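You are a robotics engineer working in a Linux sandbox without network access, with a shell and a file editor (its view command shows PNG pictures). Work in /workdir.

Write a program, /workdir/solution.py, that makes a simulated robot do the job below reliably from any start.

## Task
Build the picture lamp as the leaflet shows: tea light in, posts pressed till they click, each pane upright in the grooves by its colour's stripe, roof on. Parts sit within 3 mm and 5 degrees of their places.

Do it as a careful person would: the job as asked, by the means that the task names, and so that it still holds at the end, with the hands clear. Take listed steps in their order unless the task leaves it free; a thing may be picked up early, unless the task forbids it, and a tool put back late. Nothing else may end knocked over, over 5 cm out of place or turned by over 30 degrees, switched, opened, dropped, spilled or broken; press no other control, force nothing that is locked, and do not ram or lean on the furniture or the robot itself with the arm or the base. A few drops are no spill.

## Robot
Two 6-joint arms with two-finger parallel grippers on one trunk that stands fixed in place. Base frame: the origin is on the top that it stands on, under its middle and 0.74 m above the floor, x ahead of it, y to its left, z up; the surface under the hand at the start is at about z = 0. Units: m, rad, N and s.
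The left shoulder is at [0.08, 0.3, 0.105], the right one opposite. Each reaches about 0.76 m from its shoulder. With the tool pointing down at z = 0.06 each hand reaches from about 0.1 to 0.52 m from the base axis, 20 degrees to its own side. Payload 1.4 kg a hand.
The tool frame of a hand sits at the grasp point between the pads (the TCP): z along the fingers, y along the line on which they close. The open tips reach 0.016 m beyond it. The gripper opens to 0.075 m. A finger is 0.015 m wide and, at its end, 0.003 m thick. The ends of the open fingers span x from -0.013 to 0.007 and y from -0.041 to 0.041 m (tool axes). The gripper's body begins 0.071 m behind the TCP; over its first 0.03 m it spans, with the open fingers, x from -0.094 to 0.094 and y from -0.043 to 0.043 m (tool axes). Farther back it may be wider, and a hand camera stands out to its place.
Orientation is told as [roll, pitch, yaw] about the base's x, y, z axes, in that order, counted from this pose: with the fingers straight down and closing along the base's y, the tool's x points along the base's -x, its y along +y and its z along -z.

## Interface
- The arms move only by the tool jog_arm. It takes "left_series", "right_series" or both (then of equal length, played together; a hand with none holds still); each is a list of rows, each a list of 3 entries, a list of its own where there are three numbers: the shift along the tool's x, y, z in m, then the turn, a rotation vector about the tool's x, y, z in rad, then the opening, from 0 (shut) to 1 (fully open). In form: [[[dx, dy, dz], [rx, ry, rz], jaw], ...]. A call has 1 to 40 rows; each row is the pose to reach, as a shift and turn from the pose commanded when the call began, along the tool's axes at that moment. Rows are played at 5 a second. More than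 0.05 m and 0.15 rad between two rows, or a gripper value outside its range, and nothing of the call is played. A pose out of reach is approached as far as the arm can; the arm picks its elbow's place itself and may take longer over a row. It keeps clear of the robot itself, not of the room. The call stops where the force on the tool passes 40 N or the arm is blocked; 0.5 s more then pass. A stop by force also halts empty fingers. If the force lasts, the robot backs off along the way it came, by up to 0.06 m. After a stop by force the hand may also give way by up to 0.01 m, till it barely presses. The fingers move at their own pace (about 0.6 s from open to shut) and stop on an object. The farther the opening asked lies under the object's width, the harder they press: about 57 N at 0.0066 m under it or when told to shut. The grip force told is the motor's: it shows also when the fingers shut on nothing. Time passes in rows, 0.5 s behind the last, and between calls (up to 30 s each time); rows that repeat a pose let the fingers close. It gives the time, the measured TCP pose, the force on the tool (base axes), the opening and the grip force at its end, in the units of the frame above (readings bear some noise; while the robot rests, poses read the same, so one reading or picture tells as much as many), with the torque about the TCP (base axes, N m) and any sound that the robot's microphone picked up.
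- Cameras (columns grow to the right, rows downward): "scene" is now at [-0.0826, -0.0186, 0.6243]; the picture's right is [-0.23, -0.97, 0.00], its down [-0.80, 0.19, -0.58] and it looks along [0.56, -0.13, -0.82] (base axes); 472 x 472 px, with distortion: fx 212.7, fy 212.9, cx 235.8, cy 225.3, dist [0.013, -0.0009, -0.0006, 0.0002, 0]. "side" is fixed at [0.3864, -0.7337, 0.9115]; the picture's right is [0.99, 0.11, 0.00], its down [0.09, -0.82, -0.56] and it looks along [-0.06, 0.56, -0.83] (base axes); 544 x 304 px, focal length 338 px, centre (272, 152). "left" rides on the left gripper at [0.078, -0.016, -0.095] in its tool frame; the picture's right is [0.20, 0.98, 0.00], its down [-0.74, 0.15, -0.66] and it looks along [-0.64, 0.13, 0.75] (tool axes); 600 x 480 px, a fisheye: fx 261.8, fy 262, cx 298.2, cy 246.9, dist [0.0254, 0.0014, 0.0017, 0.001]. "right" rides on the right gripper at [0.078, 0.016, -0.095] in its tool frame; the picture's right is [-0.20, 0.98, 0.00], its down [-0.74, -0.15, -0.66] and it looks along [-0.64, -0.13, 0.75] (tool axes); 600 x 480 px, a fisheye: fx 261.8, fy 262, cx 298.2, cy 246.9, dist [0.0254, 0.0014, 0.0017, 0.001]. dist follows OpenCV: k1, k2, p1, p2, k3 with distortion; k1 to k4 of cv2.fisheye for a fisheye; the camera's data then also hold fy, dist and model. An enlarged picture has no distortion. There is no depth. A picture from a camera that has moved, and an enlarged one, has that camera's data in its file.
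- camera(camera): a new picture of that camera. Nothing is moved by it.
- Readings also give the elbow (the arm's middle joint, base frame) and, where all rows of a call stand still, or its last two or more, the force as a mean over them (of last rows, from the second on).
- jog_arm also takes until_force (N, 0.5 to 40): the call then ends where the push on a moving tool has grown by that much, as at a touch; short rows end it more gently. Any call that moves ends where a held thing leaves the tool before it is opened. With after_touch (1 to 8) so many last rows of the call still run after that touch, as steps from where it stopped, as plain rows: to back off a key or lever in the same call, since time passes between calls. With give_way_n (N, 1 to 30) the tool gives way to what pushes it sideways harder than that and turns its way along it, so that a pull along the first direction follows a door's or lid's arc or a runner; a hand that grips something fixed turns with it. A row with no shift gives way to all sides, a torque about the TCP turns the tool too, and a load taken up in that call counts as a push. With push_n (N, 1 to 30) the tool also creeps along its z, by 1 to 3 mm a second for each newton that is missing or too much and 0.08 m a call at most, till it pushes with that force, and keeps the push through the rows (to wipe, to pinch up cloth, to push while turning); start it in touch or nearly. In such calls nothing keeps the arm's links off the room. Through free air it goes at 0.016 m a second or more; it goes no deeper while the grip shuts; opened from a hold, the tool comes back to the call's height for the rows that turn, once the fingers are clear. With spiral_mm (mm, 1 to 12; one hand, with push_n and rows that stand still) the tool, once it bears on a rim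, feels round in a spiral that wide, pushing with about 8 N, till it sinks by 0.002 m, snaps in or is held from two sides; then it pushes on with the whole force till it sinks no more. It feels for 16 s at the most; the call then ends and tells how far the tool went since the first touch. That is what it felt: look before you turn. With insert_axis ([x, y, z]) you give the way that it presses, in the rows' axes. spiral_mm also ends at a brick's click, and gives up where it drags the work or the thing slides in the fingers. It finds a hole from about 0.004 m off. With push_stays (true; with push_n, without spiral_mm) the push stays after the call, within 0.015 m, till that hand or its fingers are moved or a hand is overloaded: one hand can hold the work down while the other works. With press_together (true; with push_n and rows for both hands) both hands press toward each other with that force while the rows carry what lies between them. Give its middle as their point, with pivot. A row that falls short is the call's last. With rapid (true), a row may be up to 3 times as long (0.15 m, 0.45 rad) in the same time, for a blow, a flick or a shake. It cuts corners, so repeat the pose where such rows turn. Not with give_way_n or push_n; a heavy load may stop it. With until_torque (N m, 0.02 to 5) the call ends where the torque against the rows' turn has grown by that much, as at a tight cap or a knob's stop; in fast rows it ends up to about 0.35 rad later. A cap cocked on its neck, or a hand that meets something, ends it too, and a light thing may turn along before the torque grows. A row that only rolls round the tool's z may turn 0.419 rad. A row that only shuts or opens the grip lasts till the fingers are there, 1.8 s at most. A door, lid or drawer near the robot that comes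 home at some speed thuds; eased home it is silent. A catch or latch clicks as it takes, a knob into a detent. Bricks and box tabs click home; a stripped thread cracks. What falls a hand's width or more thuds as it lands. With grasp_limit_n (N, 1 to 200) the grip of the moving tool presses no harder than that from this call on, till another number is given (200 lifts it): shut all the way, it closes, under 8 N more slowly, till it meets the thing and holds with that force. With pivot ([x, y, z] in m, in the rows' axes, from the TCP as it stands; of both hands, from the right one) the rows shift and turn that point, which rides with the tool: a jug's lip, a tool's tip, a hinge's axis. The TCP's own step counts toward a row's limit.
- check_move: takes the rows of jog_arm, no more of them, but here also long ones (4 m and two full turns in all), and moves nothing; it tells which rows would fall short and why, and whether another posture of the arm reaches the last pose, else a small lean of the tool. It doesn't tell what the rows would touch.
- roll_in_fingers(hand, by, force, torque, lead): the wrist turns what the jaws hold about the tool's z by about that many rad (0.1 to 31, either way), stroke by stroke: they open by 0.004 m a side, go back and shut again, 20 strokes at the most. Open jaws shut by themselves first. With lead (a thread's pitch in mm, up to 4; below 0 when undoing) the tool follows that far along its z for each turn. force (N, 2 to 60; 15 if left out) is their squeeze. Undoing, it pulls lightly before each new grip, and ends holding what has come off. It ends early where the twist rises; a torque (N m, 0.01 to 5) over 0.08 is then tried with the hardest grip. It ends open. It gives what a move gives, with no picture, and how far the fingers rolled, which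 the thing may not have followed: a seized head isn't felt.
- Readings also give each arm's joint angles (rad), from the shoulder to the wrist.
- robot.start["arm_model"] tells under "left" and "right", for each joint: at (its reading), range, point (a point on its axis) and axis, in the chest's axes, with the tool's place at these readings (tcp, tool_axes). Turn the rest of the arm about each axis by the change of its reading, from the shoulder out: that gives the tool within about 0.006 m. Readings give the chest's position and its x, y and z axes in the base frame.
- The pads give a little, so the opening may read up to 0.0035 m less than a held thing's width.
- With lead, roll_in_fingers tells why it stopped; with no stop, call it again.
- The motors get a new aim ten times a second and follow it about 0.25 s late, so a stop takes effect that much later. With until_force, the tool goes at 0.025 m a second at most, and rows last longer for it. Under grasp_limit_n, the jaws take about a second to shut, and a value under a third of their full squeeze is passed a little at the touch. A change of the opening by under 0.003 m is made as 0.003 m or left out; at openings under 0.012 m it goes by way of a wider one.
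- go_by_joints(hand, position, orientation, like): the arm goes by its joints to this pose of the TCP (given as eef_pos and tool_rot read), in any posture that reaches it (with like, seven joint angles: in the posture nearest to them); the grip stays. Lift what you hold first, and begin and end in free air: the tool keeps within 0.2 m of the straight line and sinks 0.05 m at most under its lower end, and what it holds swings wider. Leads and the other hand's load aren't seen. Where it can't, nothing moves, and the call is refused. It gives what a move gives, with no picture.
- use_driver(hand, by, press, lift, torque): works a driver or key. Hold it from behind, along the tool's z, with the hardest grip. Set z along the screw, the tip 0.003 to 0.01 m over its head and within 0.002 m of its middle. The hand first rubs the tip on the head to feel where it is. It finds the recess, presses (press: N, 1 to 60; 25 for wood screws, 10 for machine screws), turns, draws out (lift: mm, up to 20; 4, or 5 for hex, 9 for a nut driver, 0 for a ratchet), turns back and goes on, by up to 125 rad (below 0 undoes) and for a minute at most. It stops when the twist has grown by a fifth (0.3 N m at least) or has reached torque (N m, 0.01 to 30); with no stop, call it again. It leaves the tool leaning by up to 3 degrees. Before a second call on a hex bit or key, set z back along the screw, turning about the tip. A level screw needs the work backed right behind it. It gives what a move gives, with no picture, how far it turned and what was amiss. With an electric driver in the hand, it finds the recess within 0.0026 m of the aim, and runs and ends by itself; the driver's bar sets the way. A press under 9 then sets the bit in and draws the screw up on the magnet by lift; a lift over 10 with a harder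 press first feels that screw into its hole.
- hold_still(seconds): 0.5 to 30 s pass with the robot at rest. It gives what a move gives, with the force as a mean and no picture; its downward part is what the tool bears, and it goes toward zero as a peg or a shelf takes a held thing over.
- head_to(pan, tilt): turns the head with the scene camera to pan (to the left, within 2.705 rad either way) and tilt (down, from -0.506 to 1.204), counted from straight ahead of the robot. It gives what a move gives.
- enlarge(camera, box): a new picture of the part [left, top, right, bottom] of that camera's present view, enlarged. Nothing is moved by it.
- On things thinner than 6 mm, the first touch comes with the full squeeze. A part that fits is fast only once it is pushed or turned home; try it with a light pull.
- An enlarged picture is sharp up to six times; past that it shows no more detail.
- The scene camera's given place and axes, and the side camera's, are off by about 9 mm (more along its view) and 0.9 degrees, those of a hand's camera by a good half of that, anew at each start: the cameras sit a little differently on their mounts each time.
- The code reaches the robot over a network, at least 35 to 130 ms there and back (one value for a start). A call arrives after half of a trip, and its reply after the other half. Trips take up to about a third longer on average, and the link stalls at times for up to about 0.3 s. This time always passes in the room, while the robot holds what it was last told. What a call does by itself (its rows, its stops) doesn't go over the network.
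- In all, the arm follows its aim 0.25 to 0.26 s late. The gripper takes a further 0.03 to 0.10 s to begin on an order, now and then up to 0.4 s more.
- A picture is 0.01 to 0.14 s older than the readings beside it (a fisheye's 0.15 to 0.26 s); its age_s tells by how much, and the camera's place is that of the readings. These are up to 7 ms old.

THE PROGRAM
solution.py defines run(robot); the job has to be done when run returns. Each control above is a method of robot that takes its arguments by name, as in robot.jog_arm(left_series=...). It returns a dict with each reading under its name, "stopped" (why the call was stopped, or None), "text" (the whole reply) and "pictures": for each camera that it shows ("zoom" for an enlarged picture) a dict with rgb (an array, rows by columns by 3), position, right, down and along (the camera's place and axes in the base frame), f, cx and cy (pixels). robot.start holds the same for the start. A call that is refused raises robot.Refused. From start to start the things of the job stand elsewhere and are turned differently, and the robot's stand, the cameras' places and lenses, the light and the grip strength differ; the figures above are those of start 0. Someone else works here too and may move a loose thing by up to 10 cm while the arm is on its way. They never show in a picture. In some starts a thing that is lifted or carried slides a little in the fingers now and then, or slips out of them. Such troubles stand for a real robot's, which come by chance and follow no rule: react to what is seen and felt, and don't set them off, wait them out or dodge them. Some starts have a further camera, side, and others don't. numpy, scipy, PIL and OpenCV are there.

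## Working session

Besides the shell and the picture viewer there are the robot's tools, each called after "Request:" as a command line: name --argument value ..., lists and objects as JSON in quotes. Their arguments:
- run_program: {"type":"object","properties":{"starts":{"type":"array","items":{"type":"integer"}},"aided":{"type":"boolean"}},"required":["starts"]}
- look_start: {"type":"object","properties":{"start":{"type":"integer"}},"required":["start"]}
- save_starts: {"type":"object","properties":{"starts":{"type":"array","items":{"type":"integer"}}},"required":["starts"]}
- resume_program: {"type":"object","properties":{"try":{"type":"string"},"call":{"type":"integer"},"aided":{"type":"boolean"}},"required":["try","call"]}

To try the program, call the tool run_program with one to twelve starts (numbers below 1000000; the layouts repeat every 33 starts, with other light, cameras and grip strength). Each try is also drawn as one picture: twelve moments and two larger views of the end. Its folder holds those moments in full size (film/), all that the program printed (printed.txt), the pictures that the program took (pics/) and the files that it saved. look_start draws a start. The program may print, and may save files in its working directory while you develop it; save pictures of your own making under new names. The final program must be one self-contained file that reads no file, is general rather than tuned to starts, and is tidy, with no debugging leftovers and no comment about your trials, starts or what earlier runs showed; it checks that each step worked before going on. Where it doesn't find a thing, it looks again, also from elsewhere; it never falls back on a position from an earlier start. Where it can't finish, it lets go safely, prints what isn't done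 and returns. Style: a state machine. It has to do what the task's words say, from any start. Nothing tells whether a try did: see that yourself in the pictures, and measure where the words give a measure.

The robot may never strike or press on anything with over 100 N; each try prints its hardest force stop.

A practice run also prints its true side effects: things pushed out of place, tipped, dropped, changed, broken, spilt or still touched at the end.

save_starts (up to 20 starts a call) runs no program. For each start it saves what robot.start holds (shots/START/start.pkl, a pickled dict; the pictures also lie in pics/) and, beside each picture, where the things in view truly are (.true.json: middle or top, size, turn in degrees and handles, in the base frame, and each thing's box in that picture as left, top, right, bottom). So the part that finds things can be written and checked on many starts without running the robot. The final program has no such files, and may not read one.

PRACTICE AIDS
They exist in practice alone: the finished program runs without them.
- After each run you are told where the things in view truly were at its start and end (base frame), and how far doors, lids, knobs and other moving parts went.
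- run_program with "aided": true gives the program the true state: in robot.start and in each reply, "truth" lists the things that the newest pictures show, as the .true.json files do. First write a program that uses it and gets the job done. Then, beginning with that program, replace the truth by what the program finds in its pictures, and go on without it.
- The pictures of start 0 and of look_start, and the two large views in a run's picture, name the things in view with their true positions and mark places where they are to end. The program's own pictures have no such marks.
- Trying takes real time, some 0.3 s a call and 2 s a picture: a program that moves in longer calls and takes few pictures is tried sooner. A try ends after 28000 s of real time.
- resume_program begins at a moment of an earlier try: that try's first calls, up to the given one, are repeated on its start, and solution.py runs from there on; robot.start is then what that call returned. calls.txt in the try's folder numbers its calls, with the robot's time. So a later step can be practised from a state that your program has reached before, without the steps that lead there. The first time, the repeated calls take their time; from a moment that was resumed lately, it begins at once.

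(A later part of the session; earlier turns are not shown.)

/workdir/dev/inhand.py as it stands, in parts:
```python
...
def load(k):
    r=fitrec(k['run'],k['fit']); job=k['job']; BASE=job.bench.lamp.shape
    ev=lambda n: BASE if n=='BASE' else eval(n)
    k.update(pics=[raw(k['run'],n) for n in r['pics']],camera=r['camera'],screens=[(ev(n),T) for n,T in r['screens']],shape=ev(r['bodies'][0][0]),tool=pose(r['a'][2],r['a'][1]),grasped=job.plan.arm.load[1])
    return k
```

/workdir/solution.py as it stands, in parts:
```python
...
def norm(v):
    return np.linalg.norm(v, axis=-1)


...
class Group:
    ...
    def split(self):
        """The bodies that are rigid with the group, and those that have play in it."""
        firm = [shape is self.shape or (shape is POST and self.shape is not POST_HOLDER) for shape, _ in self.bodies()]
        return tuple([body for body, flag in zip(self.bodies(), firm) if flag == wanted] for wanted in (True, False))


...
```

Request:
run_program --starts '[323,324,325,326,327,328,329,330,331,332,333,334]'

```text
start 323: the program ran to its end; ended at 600 s after 592 calls; force stops 0; side effects: none; picture: runs/059_start323/film.png
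truly, at the start (base frame, m): picture lamp base middle [0.197, 0.075, 0.013], turned 97.0 degrees; electric tea light middle [0.136, -0.048, 0.018], turned -45.0 degrees; red picture pane middle [0.382, -0.155, 0.054], turned -63.0 degrees; blue picture pane middle [0.309, -0.192, 0.054], turned -63.0 degrees; green picture pane middle [0.422, -0.135, 0.054], turned -63.0 degrees; yellow picture pane middle [0.347, -0.173, 0.054], turned -63.0 degrees; picture lamp roof middle [0.489, 0.113, 0.028], turned -19.0 degrees; corner post middle [0.346, 0.3, 0.06], turned -96.0 degrees; corner post middle [0.341, 0.255, 0.06], turned -96.0 degrees; corner post middle [0.336, 0.211, 0.06], turned -96.0 degrees; corner post middle [0.331, 0.166, 0.06], turned -96.0 degrees; post holder middle [0.339, 0.233, 0.015], turned -96.0 degrees; pane holder middle [0.364, -0.164, 0.012], turned -63.0 degrees; picture lamp leaflet middle [0.703, 0.087, 0.133], turned -89.0 degrees; snake plant middle [0.705, -0.578, 0.25], turned -71.0 degrees
truly, at the end (base frame, m): picture lamp base middle [0.196, 0.072, 0.013], turned 112.0 degrees; electric tea light middle [0.194, 0.072, 0.037], turned -41.0 degrees; red picture pane middle [0.24, 0.089, 0.068], turned 111.0 degrees; blue picture pane middle [0.178, 0.116, 0.068], turned 22.0 degrees; green picture pane middle [0.151, 0.054, 0.068], turned 112.0 degrees; yellow picture pane middle [0.214, 0.027, 0.068], turned 22.0 degrees; picture lamp roof middle [0.196, 0.071, 0.138], turned -68.0 degrees; corner post middle [0.169, 0.009, 0.064], turned -159.0 degrees; corner post middle [0.258, 0.045, 0.064], turned -159.0 degrees; corner post middle [0.133, 0.098, 0.064], turned -158.0 degrees; corner post middle [0.222, 0.134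, 0.064], turned -67.0 degrees; pane holder middle [0.365, -0.164, 0.012], turned -63.0 degrees; post holder middle [0.341, 0.233, 0.015], turned -95.0 degrees
The lamp is built.

start 324: the program ran to its end; ended at 593 s after 573 calls; force stops 0; side effects: none; picture: runs/059_start324/film.png
truly, at the start (base frame, m): picture lamp base middle [0.22, -0.077, 0.013], turned -112.0 degrees; electric tea light middle [0.151, -0.213, 0.018], turned 125.0 degrees; red picture pane middle [0.379, -0.341, 0.054], turned -76.0 degrees; blue picture pane middle [0.3, -0.36, 0.054], turned -76.0 degrees; green picture pane middle [0.423, -0.33, 0.054], turned -76.0 degrees; yellow picture pane middle [0.341, -0.35, 0.054], turned -76.0 degrees; picture lamp roof middle [0.439, -0.067, 0.028], turned 21.0 degrees; corner post middle [0.343, 0.219, 0.06], turned -130.0 degrees; corner post middle [0.314, 0.185, 0.06], turned -130.0 degrees; corner post middle [0.285, 0.15, 0.06], turned -130.0 degrees; corner post middle [0.256, 0.116, 0.06], turned -130.0 degrees; pane holder middle [0.36, -0.345, 0.012], turned -76.0 degrees; post holder middle [0.3, 0.167, 0.015], turned -130.0 degrees; picture lamp leaflet middle [0.682, -0.101, 0.133], turned -98.0 degrees; mug middle [0.754, 0.446, 0.048], turned 44.0 degrees
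truly, at the end (base frame, m): picture lamp base middle [0.219, -0.083, 0.013], turned -90.0 degrees; electric tea light middle [0.218, -0.083, 0.037], turned -156.0 degrees; red picture pane middle [0.171, -0.082, 0.068], turned 90.0 degrees; blue picture pane middle [0.22, -0.131, 0.068], turned 0.0 degrees; green picture pane middle [0.267, -0.083, 0.068], turned 90.0 degrees; yellow picture pane middle [0.219, -0.035, 0.068], turned 0.0 degrees; picture lamp roof middle [0.219, -0.083, 0.138], turned 90.0 degrees; corner post middle [0.171, -0.131, 0.064], turned 178.0 degrees; corner post middle [0.267, -0.13, 0.064], turned -92.0 degrees; corner post middle [0.171, -0.035, 0.064], turned -90.0 degrees; corner post middle [0.267, -0.034, 0.064], turned -90.0 degrees; pane holder middle [0.36, -0.345, 0.012], turned -76.0 degrees
The lamp is built.

start 325: the program ran to its end; ended at 699 s after 589 calls; force stops 0; side effects: none; picture: runs/059_start325/film.png
truly, at the start (base frame, m): picture lamp base middle [0.294, 0.266, 0.013], turned 81.0 degrees; electric tea light middle [0.158, 0.266, 0.018], turned -4.0 degrees; red picture pane middle [0.204, -0.028, 0.054], turned -116.0 degrees; blue picture pane middle [0.131, 0.008, 0.054], turned -116.0 degrees; green picture pane middle [0.244, -0.048, 0.054], turned -116.0 degrees; yellow picture pane middle [0.169, -0.011, 0.054], turned -116.0 degrees; picture lamp roof middle [0.38, 0.516, 0.028], turned -134.0 degrees; corner post middle [0.215, 0.546, 0.06], turned -84.0 degrees; corner post middle [0.22, 0.502, 0.06], turned -84.0 degrees; corner post middle [0.225, 0.457, 0.06], turned -84.0 degrees; corner post middle [0.23, 0.412, 0.06], turned -84.0 degrees; picture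 lamp leaflet middle [0.604, 0.239, 0.133], turned -94.0 degrees; snake plant middle [0.55, -0.378, 0.25], turned -74.0 degrees; post holder middle [0.223, 0.479, 0.015], turned -84.0 degrees; pane holder middle [0.186, -0.019, 0.012], turned -116.0 degrees
truly, at the end (base frame, m): picture lamp base middle [0.283, 0.263, 0.013], turned 60.0 degrees; electric tea light middle [0.283, 0.263, 0.037], turned -56.0 degrees; red picture pane middle [0.324, 0.239, 0.068], turned 59.0 degrees; blue picture pane middle [0.307, 0.305, 0.068], turned -30.0 degrees; green picture pane middle [0.242, 0.288, 0.068], turned 59.0 degrees; yellow picture pane middle [0.259, 0.222, 0.068], turned -30.0 degrees; picture lamp roof middle [0.283, 0.264, 0.138], turned 150.0 degrees; corner post middle [0.266, 0.329, 0.064], turned 150.0 degrees; corner post middle [0.218, 0.246, 0.064], turned -120.0 degrees; corner post middle [0.3, 0.198, 0.064], turned -121.0 degrees; corner post middle [0.349, 0.281, 0.064], turned -121.0 degrees; snake plant middle [0.55, -0.378, 0.25], turned -74.0 degrees; picture lamp leaflet middle [0.604, 0.239, 0.133], turned -94.0 degrees
The lamp is built.

start 326: the program ran to its end; ended at 662 s after 693 calls; force stops 0; side effects: none; picture: runs/059_start326/film.png
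truly, at the start (base frame, m): picture lamp base middle [0.411, -0.137, 0.013], turned 66.0 degrees; electric tea light middle [0.236, -0.06, 0.018], turned 50.0 degrees; red picture pane middle [0.273, -0.33, 0.054], turned -96.0 degrees; blue picture pane middle [0.192, -0.321, 0.054], turned -96.0 degrees; green picture pane middle [0.317, -0.335, 0.054], turned -96.0 degrees; yellow picture pane middle [0.234, -0.326, 0.054], turned -96.0 degrees; picture lamp roof middle [0.339, 0.095, 0.028], turned -116.0 degrees; corner post middle [0.168, 0.137, 0.06], turned -99.0 degrees; corner post middle [0.161, 0.092, 0.06], turned -99.0 degrees; corner post middle [0.154, 0.048, 0.06], turned -99.0 degrees; corner post middle [0.148, 0.003, 0.06], turned -99.0 degrees; pane holder middle [0.253, -0.328, 0.012], turned -96.0 degrees; picture lamp leaflet middle [0.642, -0.067, 0.133], turned -95.0 degrees; post holder middle [0.158, 0.07, 0.015], turned -99.0 degrees; mug middle [0.731, 0.492, 0.048], turned 47.0 degrees
truly, at the end (base frame, m): picture lamp base middle [0.411, -0.137, 0.013], turned 66.0 degrees; electric tea light middle [0.411, -0.138, 0.037], turned 24.0 degrees; red picture pane middle [0.455, -0.157, 0.068], turned 66.0 degrees; blue picture pane middle [0.431, -0.094, 0.068], turned -24.0 degrees; green picture pane middle [0.368, -0.117, 0.068], turned 66.0 degrees; yellow picture pane middle [0.392, -0.181, 0.068], turned -24.0 degrees; picture lamp roof middle [0.412, -0.138, 0.138], turned 155.0 degrees; corner post middle [0.475, -0.113, 0.064], turned -111.0 degrees; corner post middle [0.387, -0.074, 0.064], turned -114.0 degrees; corner post middle [0.435, -0.201, 0.064], turned 157.0 degrees; corner post middle [0.348, -0.161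, 0.064], turned -115.0 degrees; pane holder middle [0.253, -0.327, 0.012], turned -96.0 degrees
The lamp is built.

start 327: the program ran to its end; ended at 573 s after 564 calls; force stops 0; side effects: none; picture: runs/059_start327/film.png
truly, at the start (base frame, m): picture lamp base middle [0.366, -0.257, 0.013], turned 33.0 degrees; electric tea light middle [0.153, -0.263, 0.018], turned 157.0 degrees; red picture pane middle [0.326, -0.513, 0.054], turned -94.0 degrees; blue picture pane middle [0.245, -0.508, 0.054], turned -94.0 degrees; green picture pane middle [0.371, -0.516, 0.054], turned -94.0 degrees; yellow picture pane middle [0.287, -0.511, 0.054], turned -94.0 degrees; picture lamp roof middle [0.491, 0.03, 0.028], turned 72.0 degrees; corner post middle [0.211, 0.088, 0.06], turned -54.0 degrees; corner post middle [0.237, 0.052, 0.06], turned -54.0 degrees; corner post middle [0.264, 0.015, 0.06], turned -54.0 degrees; corner post middle [0.29, -0.021, 0.06], turned -54.0 degrees; pane holder middle [0.307, -0.512, 0.012], turned -94.0 degrees; post holder middle [0.25, 0.033, 0.015], turned -54.0 degrees; mug middle [0.706, 0.402, 0.048], turned 54.0 degrees
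truly, at the end (base frame, m): picture lamp base middle [0.362, -0.256, 0.013], turned 53.0 degrees; electric tea light middle [0.362, -0.256, 0.037], turned -157.0 degrees; red picture pane middle [0.4, -0.286, 0.068], turned 52.0 degrees; blue picture pane middle [0.391, -0.218, 0.068], turned -38.0 degrees; green picture pane middle [0.324, -0.227, 0.068], turned 52.0 degrees; yellow picture pane middle [0.333, -0.294, 0.068], turned -37.0 degrees; picture lamp roof middle [0.362, -0.256, 0.138], turned 53.0 degrees; corner post middle [0.295, -0.265, 0.064], turned -38.0 degrees; corner post middle [0.371, -0.323, 0.064], turned -38.0 degrees; corner post middle [0.353, -0.189, 0.064], turned -36.0 degrees; corner post middle [0.429, -0.247, 0.064], turned -34.0 degrees
The lamp is built.

start 328: the program ran to its end; ended at 533 s after 545 calls; force stops 0; side effects: none; picture: runs/059_start328/film.png
truly, at the start (base frame, m): picture lamp base middle [0.437, -0.217, 0.013], turned 37.0 degrees; electric tea light middle [0.144, -0.216, 0.018], turned -71.0 degrees; red picture pane middle [0.389, -0.439, 0.054], turned -98.0 degrees; blue picture pane middle [0.308, -0.428, 0.054], turned -98.0 degrees; green picture pane middle [0.433, -0.444, 0.054], turned -98.0 degrees; yellow picture pane middle [0.35, -0.433, 0.054], turned -98.0 degrees; picture lamp roof middle [0.447, 0.022, 0.028], turned -151.0 degrees; corner post middle [0.143, 0.051, 0.06], turned -53.0 degrees; corner post middle [0.17, 0.015, 0.06], turned -53.0 degrees; corner post middle [0.198, -0.021, 0.06], turned -53.0 degrees; corner post middle [0.225, -0.056, 0.06], turned -53.0 degrees; pane holder middle [0.369, -0.436, 0.012], turned -98.0 degrees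; mug middle [0.691, 0.482, 0.048], turned 53.0 degrees; post holder middle [0.184, -0.003, 0.015], turned -53.0 degrees
truly, at the end (base frame, m): picture lamp base middle [0.437, -0.217, 0.013], turned 37.0 degrees; electric tea light middle [0.438, -0.217, 0.037], turned -74.0 degrees; red picture pane middle [0.466, -0.256, 0.068], turned 37.0 degrees; blue picture pane middle [0.475, -0.188, 0.068], turned -53.0 degrees; green picture pane middle [0.408, -0.178, 0.068], turned 37.0 degrees; yellow picture pane middle [0.398, -0.245, 0.068], turned -53.0 degrees; picture lamp roof middle [0.438, -0.217, 0.138], turned -143.0 degrees; corner post middle [0.37, -0.207, 0.064], turned -54.0 degrees; corner post middle [0.427, -0.284, 0.064], turned -54.0 degrees; corner post middle [0.447, -0.15, 0.064], turned -52.0 degrees; corner post middle [0.504, -0.227, 0.064], turned -52.0 degrees; pane holder middle [0.369, -0.436, 0.012], turned -98.0 degrees
The lamp is built.

start 329: the program ran to its end; ended at 586 s after 592 calls; force stops 0; side effects: none; picture: runs/059_start329/film.png
truly, at the start (base frame, m): picture lamp base middle [0.394, -0.021, 0.013], turned 16.0 degrees; electric tea light middle [0.195, 0.147, 0.018], turned 71.0 degrees; red picture pane middle [0.179, -0.105, 0.054], turned -100.0 degrees; blue picture pane middle [0.099, -0.091, 0.054], turned -100.0 degrees; green picture pane middle [0.223, -0.112, 0.054], turned -100.0 degrees; yellow picture pane middle [0.14, -0.098, 0.054], turned -100.0 degrees; picture lamp roof middle [0.522, 0.141, 0.028], turned -116.0 degrees; corner post middle [0.482, 0.362, 0.06], turned -135.0 degrees; corner post middle [0.45, 0.33, 0.06], turned -135.0 degrees;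 corner post middle [0.418, 0.299, 0.06], turned -135.0 degrees; corner post middle [0.386, 0.267, 0.06], turned -135.0 degrees; post holder middle [0.434, 0.314, 0.015], turned -135.0 degrees; picture lamp leaflet middle [0.522, -0.224, 0.133], turned -136.0 degrees; pane holder middle [0.16, -0.102, 0.012], turned -100.0 degrees; snake plant middle [0.126, -0.618, 0.25], turned -117.0 degrees
truly, at the end (base frame, m): picture lamp base middle [0.394, -0.021, 0.013], turned 16.0 degrees; electric tea light middle [0.394, -0.022, 0.037], turned 38.0 degrees; red picture pane middle [0.408, -0.067, 0.068], turned -164.0 degrees; blue picture pane middle [0.441, -0.008, 0.068], turned -74.0 degrees; green picture pane middle [0.382, 0.025, 0.068], turned 16.0 degrees; yellow picture pane middle [0.348, -0.034, 0.068], turned -75.0 degrees; picture lamp roof middle [0.395, -0.022, 0.138], turned -164.0 degrees; corner post middle [0.361, -0.08, 0.064], turned 106.0 degrees; corner post middle [0.454, -0.054, 0.064], turned 106.0 degrees; corner post middle [0.335, 0.012, 0.064], turned 106.0 degrees; corner post middle [0.428, 0.038, 0.064], turned -164.0 degrees; picture lamp leaflet middle [0.522, -0.224, 0.133], turned -136.0 degrees; post holder middle [0.433, 0.316, 0.015], turned -135.0 degrees
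The lamp is built.

start 330: the program ran to its end; ended at 624 s after 574 calls; force stops 0; side effects: none; picture: runs/059_start330/film.png
truly, at the start (base frame, m): picture lamp base middle [0.309, -0.168, 0.013], turned -65.0 degrees; electric tea light middle [0.244, -0.367, 0.018], turned 19.0 degrees; red picture pane middle [0.505, -0.401, 0.054], turned -81.0 degrees; blue picture pane middle [0.425, -0.414, 0.054], turned -81.0 degrees; green picture pane middle [0.549, -0.394, 0.054], turned -81.0 degrees; yellow picture pane middle [0.466, -0.407, 0.054], turned -81.0 degrees; picture lamp roof middle [0.277, 0.114, 0.028], turned -81.0 degrees; corner post middle [0.115, 0.044, 0.06], turned -52.0 degrees; corner post middle [0.142, 0.008, 0.06], turned -52.0 degrees; corner post middle [0.17, -0.027, 0.06], turned -52.0 degrees; corner post middle [0.197, -0.063, 0.06], turned -52.0 degrees; mug middle [0.22, 0.548, 0.048], turned 93.0 degrees; pane holder middle [0.486, -0.404, 0.012], turned -81.0 degrees; post holder middle [0.156, -0.01, 0.015], turned -52.0 degrees; picture lamp leaflet middle [0.64, -0.06, 0.133], turned -44.0 degrees
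truly, at the end (base frame, m): picture lamp base middle [0.309, -0.173, 0.013], turned -85.0 degrees; electric tea light middle [0.309, -0.174, 0.037], turned 47.0 degrees; red picture pane middle [0.261, -0.177, 0.068], turned 95.0 degrees; blue picture pane middle [0.313, -0.221, 0.068], turned 5.0 degrees; green picture pane middle [0.357, -0.17, 0.068], turned 94.0 degrees; yellow picture pane middle [0.305, -0.125, 0.068], turned 5.0 degrees; picture lamp roof middle [0.309, -0.173, 0.138], turned -175.0 degrees; corner post middle [0.265, -0.225, 0.064], turned -175.0 degrees; corner post middle [0.257, -0.13, 0.064], turned -85.0 degrees; corner post middle [0.361, -0.217, 0.064], turned -85.0 degrees; corner post middle [0.353, -0.121, 0.064], turned -84.0 degrees
The lamp is built.

start 331: the program ran to its end; ended at 600 s after 627 calls; force stops 0; side effects: none; picture: runs/059_start331/film.png
truly, at the start (base frame, m): picture lamp base middle [0.358, 0.041, 0.013], turned 138.0 degrees; electric tea light middle [0.097, 0.115, 0.018], turned 156.0 degrees; red picture pane middle [0.238, -0.123, 0.054], turned -145.0 degrees; blue picture pane middle [0.192, -0.056, 0.054], turned -145.0 degrees; green picture pane middle [0.264, -0.16, 0.054], turned -145.0 degrees; yellow picture pane middle [0.216, -0.091, 0.054], turned -145.0 degrees; picture lamp roof middle [0.505, 0.203, 0.028], turned -172.0 degrees; corner post middle [0.382, 0.416, 0.06], turned -108.0 degrees; corner post middle [0.368, 0.373, 0.06], turned -108.0 degrees; corner post middle [0.354, 0.331, 0.06], turned -108.0 degrees; corner post middle [0.341, 0.288, 0.06], turned -108.0 degrees; post holder middle [0.361, 0.352, 0.015], turned -108.0 degrees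; pane holder middle [0.227, -0.107, 0.012], turned -145.0 degrees; picture lamp leaflet middle [0.558, -0.173, 0.133], turned -133.0 degrees; snake plant middle [0.176, -0.595, 0.25], turned -112.0 degrees
truly, at the end (base frame, m): picture lamp base middle [0.358, 0.041, 0.013], turned 138.0 degrees; electric tea light middle [0.358, 0.04, 0.037], turned 110.0 degrees; red picture pane middle [0.39, 0.076, 0.068], turned -41.0 degrees; blue picture pane middle [0.323, 0.072, 0.068], turned -132.0 degrees; green picture pane middle [0.326, 0.004, 0.068], turned -42.0 degrees; yellow picture pane middle [0.394, 0.009, 0.068], turned -131.0 degrees; picture lamp roof middle [0.358, 0.041, 0.138], turned 139.0 degrees; corner post middle [0.29, 0.036, 0.064], turned -131.0 degrees; corner post middle [0.354, 0.108, 0.064], turned -132.0 degrees; corner post middle [0.362, -0.027, 0.064], turned -133.0 degrees; corner post middle [0.426, 0.045, 0.064], turned -133.0 degrees; picture lamp leaflet middle [0.558, -0.173, 0.133], turned -133.0 degrees; post holder middle [0.362, 0.352, 0.015], turned -108.0 degrees
The lamp is built.

start 332: the program ran to its end; ended at 660 s after 615 calls; force stops 0; side effects: none; picture: runs/059_start332/film.png
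truly, at the start (base frame, m): picture lamp base middle [0.394, 0.323, 0.013], turned 164.0 degrees; electric tea light middle [0.142, 0.273, 0.018], turned 175.0 degrees; red picture pane middle [0.326, 0.082, 0.054], turned -96.0 degrees; blue picture pane middle [0.245, 0.091, 0.054], turned -96.0 degrees; green picture pane middle [0.371, 0.077, 0.054], turned -96.0 degrees; yellow picture pane middle [0.287, 0.086, 0.054], turned -96.0 degrees; picture lamp roof middle [0.461, 0.645, 0.028], turned -67.0 degrees; corner post middle [0.319, 0.682, 0.06], turned -131.0 degrees; corner post middle [0.289, 0.648, 0.06], turned -131.0 degrees; corner post middle [0.26, 0.614, 0.06], turned -131.0 degrees; corner post middle [0.23, 0.58, 0.06], turned -131.0 degrees; snake plant middle [0.598, -0.282, 0.25], turned -74.0 degrees; picture lamp leaflet middle [0.645, 0.313, 0.133], turned -94.0 degrees; pane holder middle [0.307, 0.084, 0.012], turned -96.0 degrees; post holder middle [0.275, 0.631, 0.015], turned -131.0 degrees
truly, at the end (base frame, m): picture lamp base middle [0.389, 0.322, 0.013], turned 144.0 degrees; electric tea light middle [0.389, 0.322, 0.037], turned -122.0 degrees; red picture pane middle [0.417, 0.362, 0.068], turned -35.0 degrees; blue picture pane middle [0.35, 0.351, 0.068], turned 54.0 degrees; green picture pane middle [0.361, 0.283, 0.068], turned -35.0 degrees; yellow picture pane middle [0.428, 0.295, 0.068], turned 54.0 degrees; picture lamp roof middle [0.39, 0.323, 0.138], turned -126.0 degrees; corner post middle [0.322, 0.312, 0.064], turned 144.0 degrees; corner post middle [0.456, 0.333, 0.064], turned 143.0 degrees; corner post middle [0.4, 0.255, 0.064], turned 143.0 degrees; corner post middle [0.378, 0.389, 0.064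], turned 144.0 degrees
The lamp is built.

start 333: the program ran to its end; ended at 667 s after 603 calls; force stops 0; side effects: none; picture: runs/059_start333/film.png
truly, at the start (base frame, m): picture lamp base middle [0.424, 0.086, 0.013], turned 106.0 degrees; electric tea light middle [0.186, 0.066, 0.018], turned -37.0 degrees; red picture pane middle [0.444, -0.237, 0.054], turned -121.0 degrees; blue picture pane middle [0.374, -0.194, 0.054], turned -121.0 degrees; green picture pane middle [0.482, -0.26, 0.054], turned -121.0 degrees; yellow picture pane middle [0.41, -0.216, 0.054], turned -121.0 degrees; picture lamp roof middle [0.435, 0.322, 0.028], turned -7.0 degrees; corner post middle [0.223, 0.358, 0.06], turned -71.0 degrees; corner post middle [0.238, 0.315, 0.06], turned -71.0 degrees; corner post middle [0.253, 0.273, 0.06], turned -71.0 degrees; corner post middle [0.268, 0.23, 0.06], turned -71.0 degrees; pane holder middle [0.427, -0.226, 0.012], turned -121.0 degrees; post holder middle [0.246, 0.294, 0.015], turned -71.0 degrees; picture lamp leaflet middle [0.679, 0.146, 0.133], turned -82.0 degrees; snake plant middle [0.75, -0.493, 0.25], turned -64.0 degrees
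truly, at the end (base frame, m): picture lamp base middle [0.447, 0.075, 0.013], turned 125.0 degrees; electric tea light middle [0.447, 0.074, 0.037], turned 18.0 degrees; red picture pane middle [0.486, 0.102, 0.068], turned -55.0 degrees; blue picture pane middle [0.419, 0.114, 0.068], turned -144.0 degrees; green picture pane middle [0.408, 0.047, 0.068], turned -55.0 degrees; yellow picture pane middle [0.474, 0.035, 0.068], turned -144.0 degrees; picture lamp roof middle [0.447, 0.074, 0.138], turned -55.0 degrees; corner post middle [0.38, 0.086, 0.064], turned -145.0 degrees; corner post middle [0.435, 0.008, 0.064], turned -145.0 degrees; corner post middle [0.513, 0.063, 0.064], turned -144.0 degrees; corner post middle [0.458, 0.141, 0.064], turned -55.0 degrees; post holder middle [0.246, 0.294, 0.015], turned -71.0 degrees
The lamp is built.

start 334: the program ran to its end; ended at 650 s after 706 calls; force stops 0; side effects: none; picture: runs/059_start334/film.png
truly, at the start (base frame, m): picture lamp base middle [0.478, -0.013, 0.013], turned 19.0 degrees; electric tea light middle [0.284, -0.081, 0.018], turned 170.0 degrees; red picture pane middle [0.236, -0.197, 0.054], turned -109.0 degrees; blue picture pane middle [0.158, -0.171, 0.054], turned -109.0 degrees; green picture pane middle [0.278, -0.211, 0.054], turned -109.0 degrees; yellow picture pane middle [0.198, -0.184, 0.054], turned -109.0 degrees; picture lamp roof middle [0.413, 0.2, 0.028], turned -177.0 degrees; corner post middle [0.243, 0.209, 0.06], turned -111.0 degrees; corner post middle [0.227, 0.167, 0.06], turned -111.0 degrees; corner post middle [0.211, 0.125, 0.06], turned -111.0 degrees; corner post middle [0.195, 0.082, 0.06], turned -111.0 degrees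; pane holder middle [0.217, -0.191, 0.012], turned -109.0 degrees; post holder middle [0.219, 0.146, 0.015], turned -111.0 degrees; picture lamp leaflet middle [0.708, -0.009, 0.133], turned -96.0 degrees; snake plant middle [0.622, -0.668, 0.25], turned -76.0 degrees; mug middle [0.774, 0.543, 0.048], turned 44.0 degrees
truly, at the end (base frame, m): picture lamp base middle [0.485, -0.016, 0.013], turned 34.0 degrees; electric tea light middle [0.485, -0.016, 0.037], turned -160.0 degrees; red picture pane middle [0.512, -0.056, 0.068], turned -146.0 degrees; blue picture pane middle [0.525, 0.01, 0.068], turned -56.0 degrees; green picture pane middle [0.458, 0.023, 0.068], turned -146.0 degrees; yellow picture pane middle [0.445, -0.044, 0.068], turned -55.0 degrees; picture lamp roof middle [0.486, -0.017, 0.138], turned 124.0 degrees; corner post middle [0.473, -0.083, 0.064], turned -145.0 degrees; corner post middle [0.498, 0.05, 0.064], turned -145.0 degrees; corner post middle [0.552, -0.029, 0.064], turned -144.0 degrees; corner post middle [0.418, -0.004, 0.064], turned -146.0 degrees
The lamp is built.
```

```bash
cd /workdir && ls runs/059_start334; head -c 500 runs/059_start334/calls.txt; echo; for d in runs/059_*; do echo "$(basename $d) left-tool $(grep -c 'left the tool' $d/calls.txt) stopped $(grep -c -i 'stopped' $d/calls.txt) surveys $(grep -c head_to $d/calls.txt)"; done; grep -c 'left the tool' runs/058_start311/calls.txt; sed -n '662,665p' runs/058_start311/calls.txt | cut -c1-200
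cat > /tmp/m.py <<'E'
import numpy as np
# base x y yaw | light x y | red, blue, green, yellow, roof, 4 posts: x y yaw   (mm, degrees)
D={323:"196 72 112 194 72 240 89 111 178 116 22 151 54 112 214 27 22 196 71 -68 169 9 -159 258 45 -159 133 98 -158 222 134 -67",
324:"219 -83 -90 218 -83 171 -82 90 220 -131 0 267 -83 90 219 -35 0 219 -83 90 171 -131 178 267 -130 -92 171 -35 -90 267 -34 -90",
325:"283 263 60 283 263 324 239 59 307 305 -30 242 288 59 259 222 -30 283 264 150 266 329 150 218 246 -120 300 198 -121 349 281 -121",
326:"411 -137 66 411 -138 455 -157 66 431 -94 -24 368 -117 66 392 -181 -24 412 -138 155 475 -113 -111 387 -74 -114 435 -201 157 348 -161 -115",
327:"362 -256 53 362 -256 400 -286 52 391 -218 -38 324 -227 52 333 -294 -37 362 -256 53 295 -265 -38 371 -323 -38 353 -189 -36 429 -247 -34",
328:"437 -217 37 438 -217 466 -256 37 475 -188 -53 408 -178 37 398 -245 -53 438 -217 -143 370 -207 -54 427 -284 -54 447 -150 -52 504 -227 -52",
329:"394 -21 16 394 -22 408 -67 -164 441 -8 -74 382 25 16 348 -34 -75 395 -22 -164 361 -80 106 454 -54 106 335 12 106 428 38 -164",
330:"309 -173 -85 309 -174 261 -177 95 313 -221 5 357 -170 94 305 -125 5 309 -173 -175 265 -225 -175 257 -130 -85 361 -217 -85 353 -121 -84",
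331:"358 41 138 358 40 390 76 -41 323 72 -132 326 4 -42 394 9 -131 358 41 139 290 36 -131 354 108 -132 362 -27 -133 426 45 -133",
332:"389 322 144 389 322 417 362 -35 350 351 54 361 283 -35 428 295 54 390 323 -126 322 312 144 456 333 143 400 255 143 378 389 144",
333:"447 75 125 447 74 486 102 -55 419 114 -144 408 47 -55 474 35 -144 447 74 -55 380 86 -145 435 8 -145 513 63 -144 458 141 -55",
334:"485 -16 34 485 -16 512 -56 -146 525 10 -56 458 23 -146 445 -44 -55 486 -17 124 473 -83 -145 498 50 -145 552 -29 -144 418 -4 -146"}
for s,t in D.items():
    v=np.array(t.split(),float); a=np.radians(v[2]); R=np.array([[np.cos(a),-np.sin(a)],[np.sin(a),np.cos(a)]])
    P=v[5:].reshape(-1,3); L=(P[:,:2]-v[:2])@R
    want=np.vstack([[[0,-48],[48,0],[0,48],[-48,0],[0,0]],np.sign(L[5:])*48])
    print(s,'worst mm %.1f'%max(np.linalg.norm(L-want,axis=1).max(),np.linalg.norm(v[3:5]-v[:2])),'worst deg %.0f'%np.abs((P[:,2]-v[2]+45)%90-45).max(),'sockets',len({tuple(x) for x in want[5:]}))
E
python3 /tmp/m.py; cmp solution.py bak/final059.py && echo same
```

```text
calls.txt
film
film.png
pics
printed.txt
solution.py
1 0.1 s enlarge
2 3.0 s jog_arm
3 3.0 s enlarge
4 7.2 s jog_arm
5 7.2 s enlarge
6 10.1 s jog_arm
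7 10.1 s enlarge
8 14.3 s jog_arm
9 14.3 s enlarge
10 15.6 s head_to
11 15.6 s enlarge
12 15.7 s enlarge
13 15.7 s enlarge
14 15.8 s enlarge
15 15.8 s enlarge
16 15.9 s enlarge
17 26.4 s jog_arm
18 26.5 s camera
19 31.4 s jog_arm
20 31.4 s camera
21 33.5 s jog_arm
22 33.5 s camera
23 33.6 s enlarge
24 36.3 s jog_arm
25 37.3 s jog_arm
26 40.2 s jog_arm
27 40.3 s camera
28 42.1 s jog_arm
29 45.4 s jog_
059_start323 left-tool 0 stopped 0 surveys 1
059_start324 left-tool 0 stopped 0 surveys 1
059_start325 left-tool 0 stopped 0 surveys 2
059_start326 left-tool 0 stopped 0 surveys 1
059_start327 left-tool 0 stopped 0 surveys 1
059_start328 left-tool 0 stopped 0 surveys 1
059_start329 left-tool 0 stopped 0 surveys 1
059_start330 left-tool 0 stopped 0 surveys 1
059_start331 left-tool 0 stopped 0 surveys 1
059_start332 left-tool 0 stopped 0 surveys 1
059_start333 left-tool 0 stopped 0 surveys 1
059_start334 left-tool 0 stopped 0 surveys 1
0
662 702.8 s camera
663 704.8 s jog_arm
664 706.2 s jog_arm
665 708.3 s jog_arm
323 worst mm 2.0 worst deg 1 sockets 4
324 worst mm 1.0 worst deg 2 sockets 4
325 worst mm 1.2 worst deg 1 sockets 4
326 worst mm 1.4 worst deg 3 sockets 4
327 worst mm 1.2 worst deg 3 sockets 4
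328 worst mm 1.1 worst deg 1 sockets 4
329 worst mm 1.4 worst deg 1 sockets 4
330 worst mm 1.2 worst deg 1 sockets 4
331 worst mm 1.5 worst deg 1 sockets 4
332 worst mm 1.4 worst deg 1 sockets 4
333 worst mm 1.2 worst deg 1 sockets 4
334 worst mm 1.4 worst deg 2 sockets 4
same
```

View /workdir/runs/059_start334/film.png

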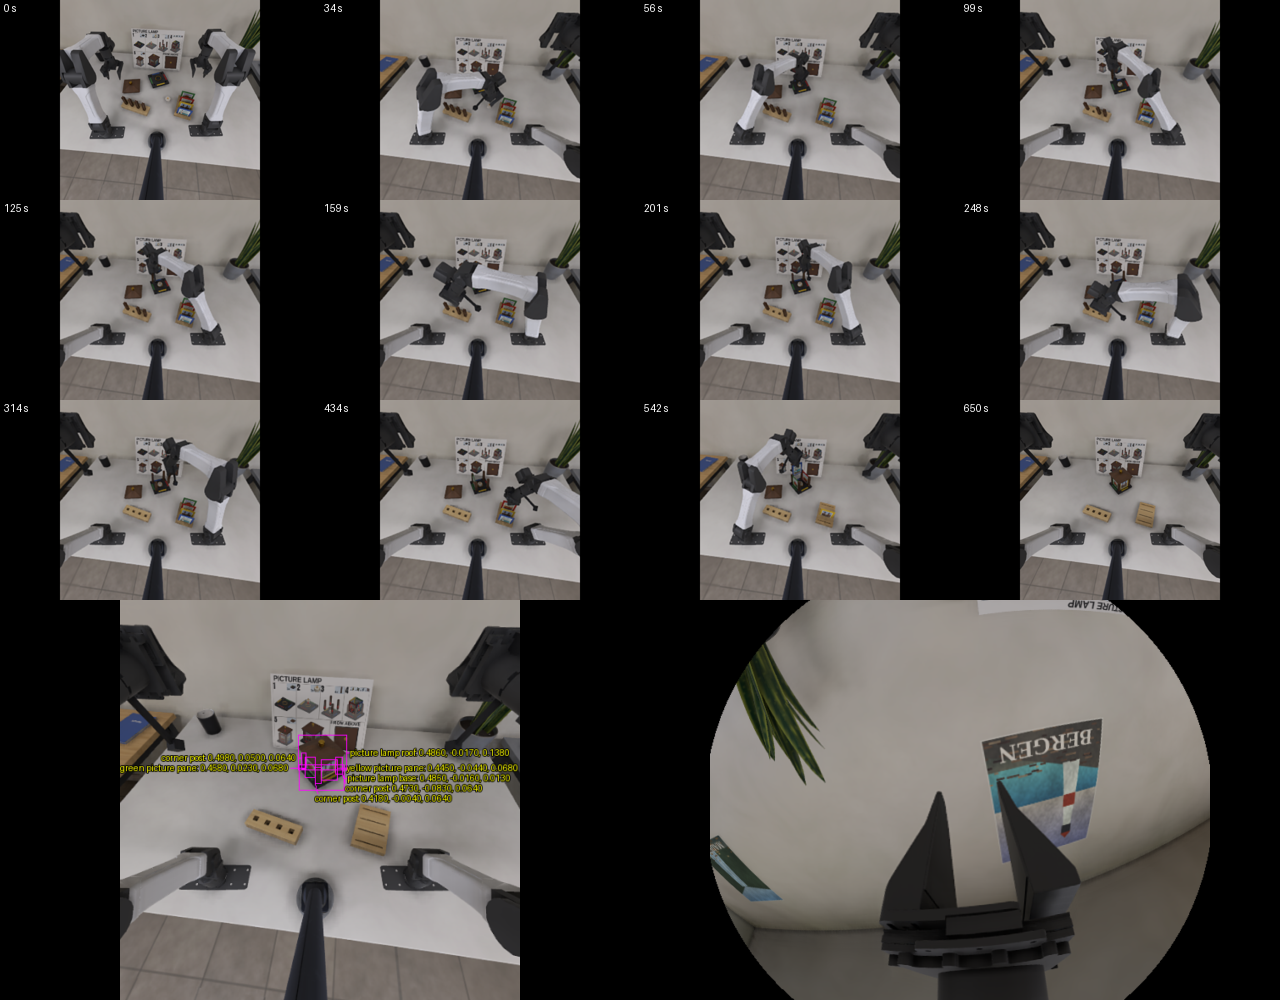

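```bash
cd /workdir && d=runs/059_start325; grep -n -B14 -A9 head_to $d/calls.txt | tail -25 | cut -d- -f2- | tr '\n' ';'; echo; ls $d/pics | grep png | tr '\n' ' ' | head -c 1500; echo; ls $d/film
```

```text
10 16.3 s enlarge;11 16.5 s enlarge;12 16.7 s enlarge;13 16.8 s enlarge;14 29.7 s jog_arm;15 29.8 s camera;16 35.5 s jog_arm;17 35.7 s camera;18 37.9 s jog_arm;19 38.0 s camera;20 38.2 s enlarge;21 39.6 s jog_arm;22 40.5 s jog_arm;23 42.8 s jog_arm;24 47.3 s jog_arm;25:25 48.4 s head_to;26 48.5 s enlarge;27 48.7 s enlarge;28 48.8 s enlarge;29 49.0 s enlarge;30 49.1 s enlarge;31 49.3 s enlarge;32 59.9 s jog_arm;33 60.0 s camera;34 62.2 s jog_arm;
000_left.png 000_right.png 000_scene.png 000_side.png 001_zoom.png 005_zoom.png 010_zoom.png 011_zoom.png 012_zoom.png 013_zoom.png 014_zoom.png 015_zoom.png 018_left.png 021_left.png 023_left.png 024_zoom.png 032_zoom.png 033_zoom.png 034_zoom.png 035_zoom.png 036_zoom.png 037_zoom.png 040_left.png 042_left.png 043_zoom.png 047_left.png 051_left.png 052_zoom.png 053_zoom.png 055_left.png 056_zoom.png 057_zoom.png 060_left.png 061_zoom.png 062_zoom.png 065_left.png 066_zoom.png 067_zoom.png 071_left.png 072_zoom.png 073_zoom.png 076_left.png 077_zoom.png 078_zoom.png 081_left.png 082_zoom.png 083_zoom.png 089_left.png 090_zoom.png 093_left.png 095_left.png 096_zoom.png 101_left.png 105_left.png 106_zoom.png 107_zoom.png 109_left.png 110_zoom.png 111_zoom.png 114_left.png 115_zoom.png 116_zoom.png 118_left.png 119_zoom.png 120_zoom.png 124_left.png 125_zoom.png 126_zoom.png 129_left.png 130_zoom.png 131_zoom.png 134_left.png 135_zoom.png 136_zoom.png 148_left.png 150_left.png 151_zoom.png 156_left.png 159_left.png 160_zoom.png 161_zoom.png 164_left.png 165_zoom.png 166_zoom.png 168_left.png 169_zoom.png 170_zoom.png 172_left.png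 173_zoom.png 174_zoom.png 178_left.png 179_zoom.png 180_zoom.png 184_left.png 185_zoom.png 186_zoom.png 188_left.png 189_zoom.png 190_zoom.png 201_left.png 203_left.png 204_zoom.png 208_left.png 212_left.png 213_zoom.png 214_zoom.png 216_left.png 217_zoom.png 218_zoom.png 220_left.png 221_zoom.png 222_zoom.png 224_left.png 225_zoom.png 226_zoom.png 229
00_0s.png
01_36s.png
02_73s.png
03_95s.png
04_125s.png
05_156s.png
06_211s.png
07_266s.png
08_343s.png
09_426s.png
10_570s.png
11_699s.png
```

View /workdir/runs/059_start325/film.png

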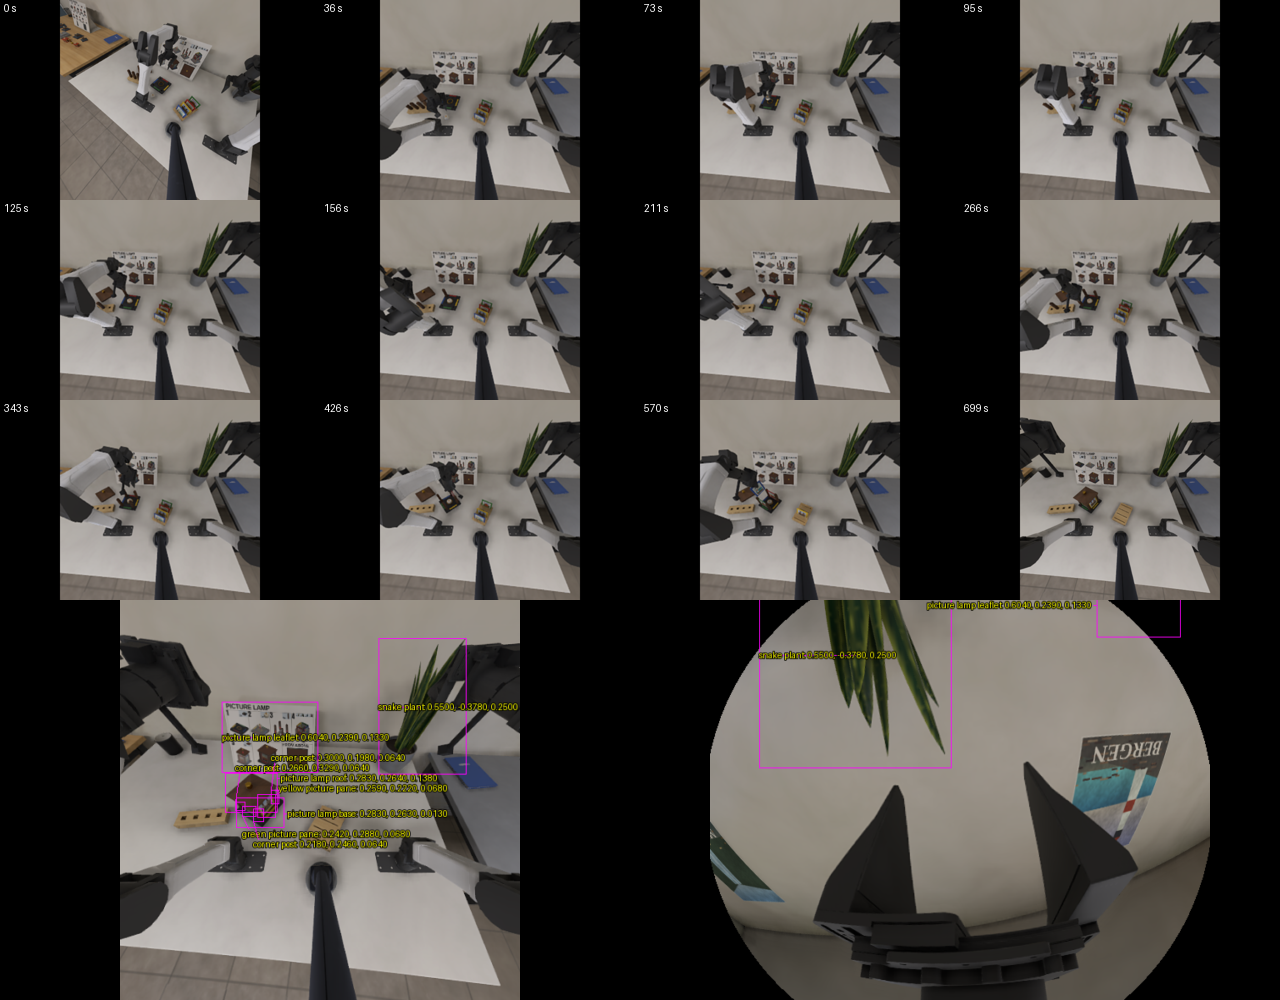

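```bash
cd /workdir && python3 - <<'E'
import cv2,numpy as np,json
d='runs/059_start325/pics/'
ims=[cv2.imread(d+n+'.png') for n in ('021_left','023_left','040_left','042_left')]
cv2.imwrite('out/b325.png',np.vstack([np.hstack(ims[:2]),np.hstack(ims[2:])]))
for n in ('021_left','023_left','040_left','042_left'):
    j=json.load(open(d+n+'.json')); print(n,j.get('position'),j.get('along'))
E
```

```text
021_left [0.0977, 0.2224, 0.2077] [0.5273, 0.4004, -0.7493]
023_left [0.0931, 0.2167, 0.1556] [0.517, 0.4081, -0.7525]
040_left [0.1209, 0.2282, 0.2185] [0.3993, 0.3591, -0.8435]
042_left [0.1127, 0.225, 0.1703] [0.3872, 0.3593, -0.8491]
```

View /workdir/out/b325.png

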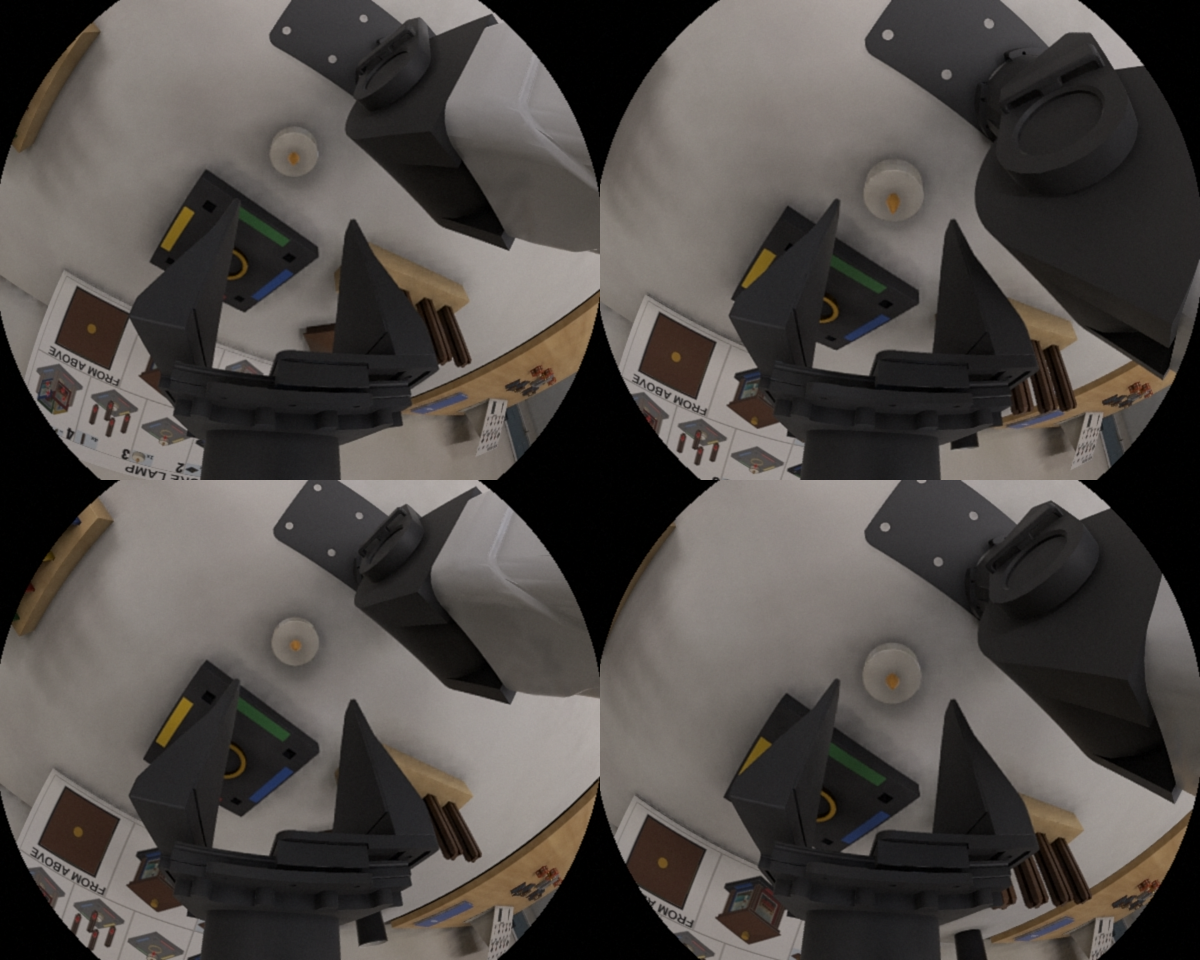

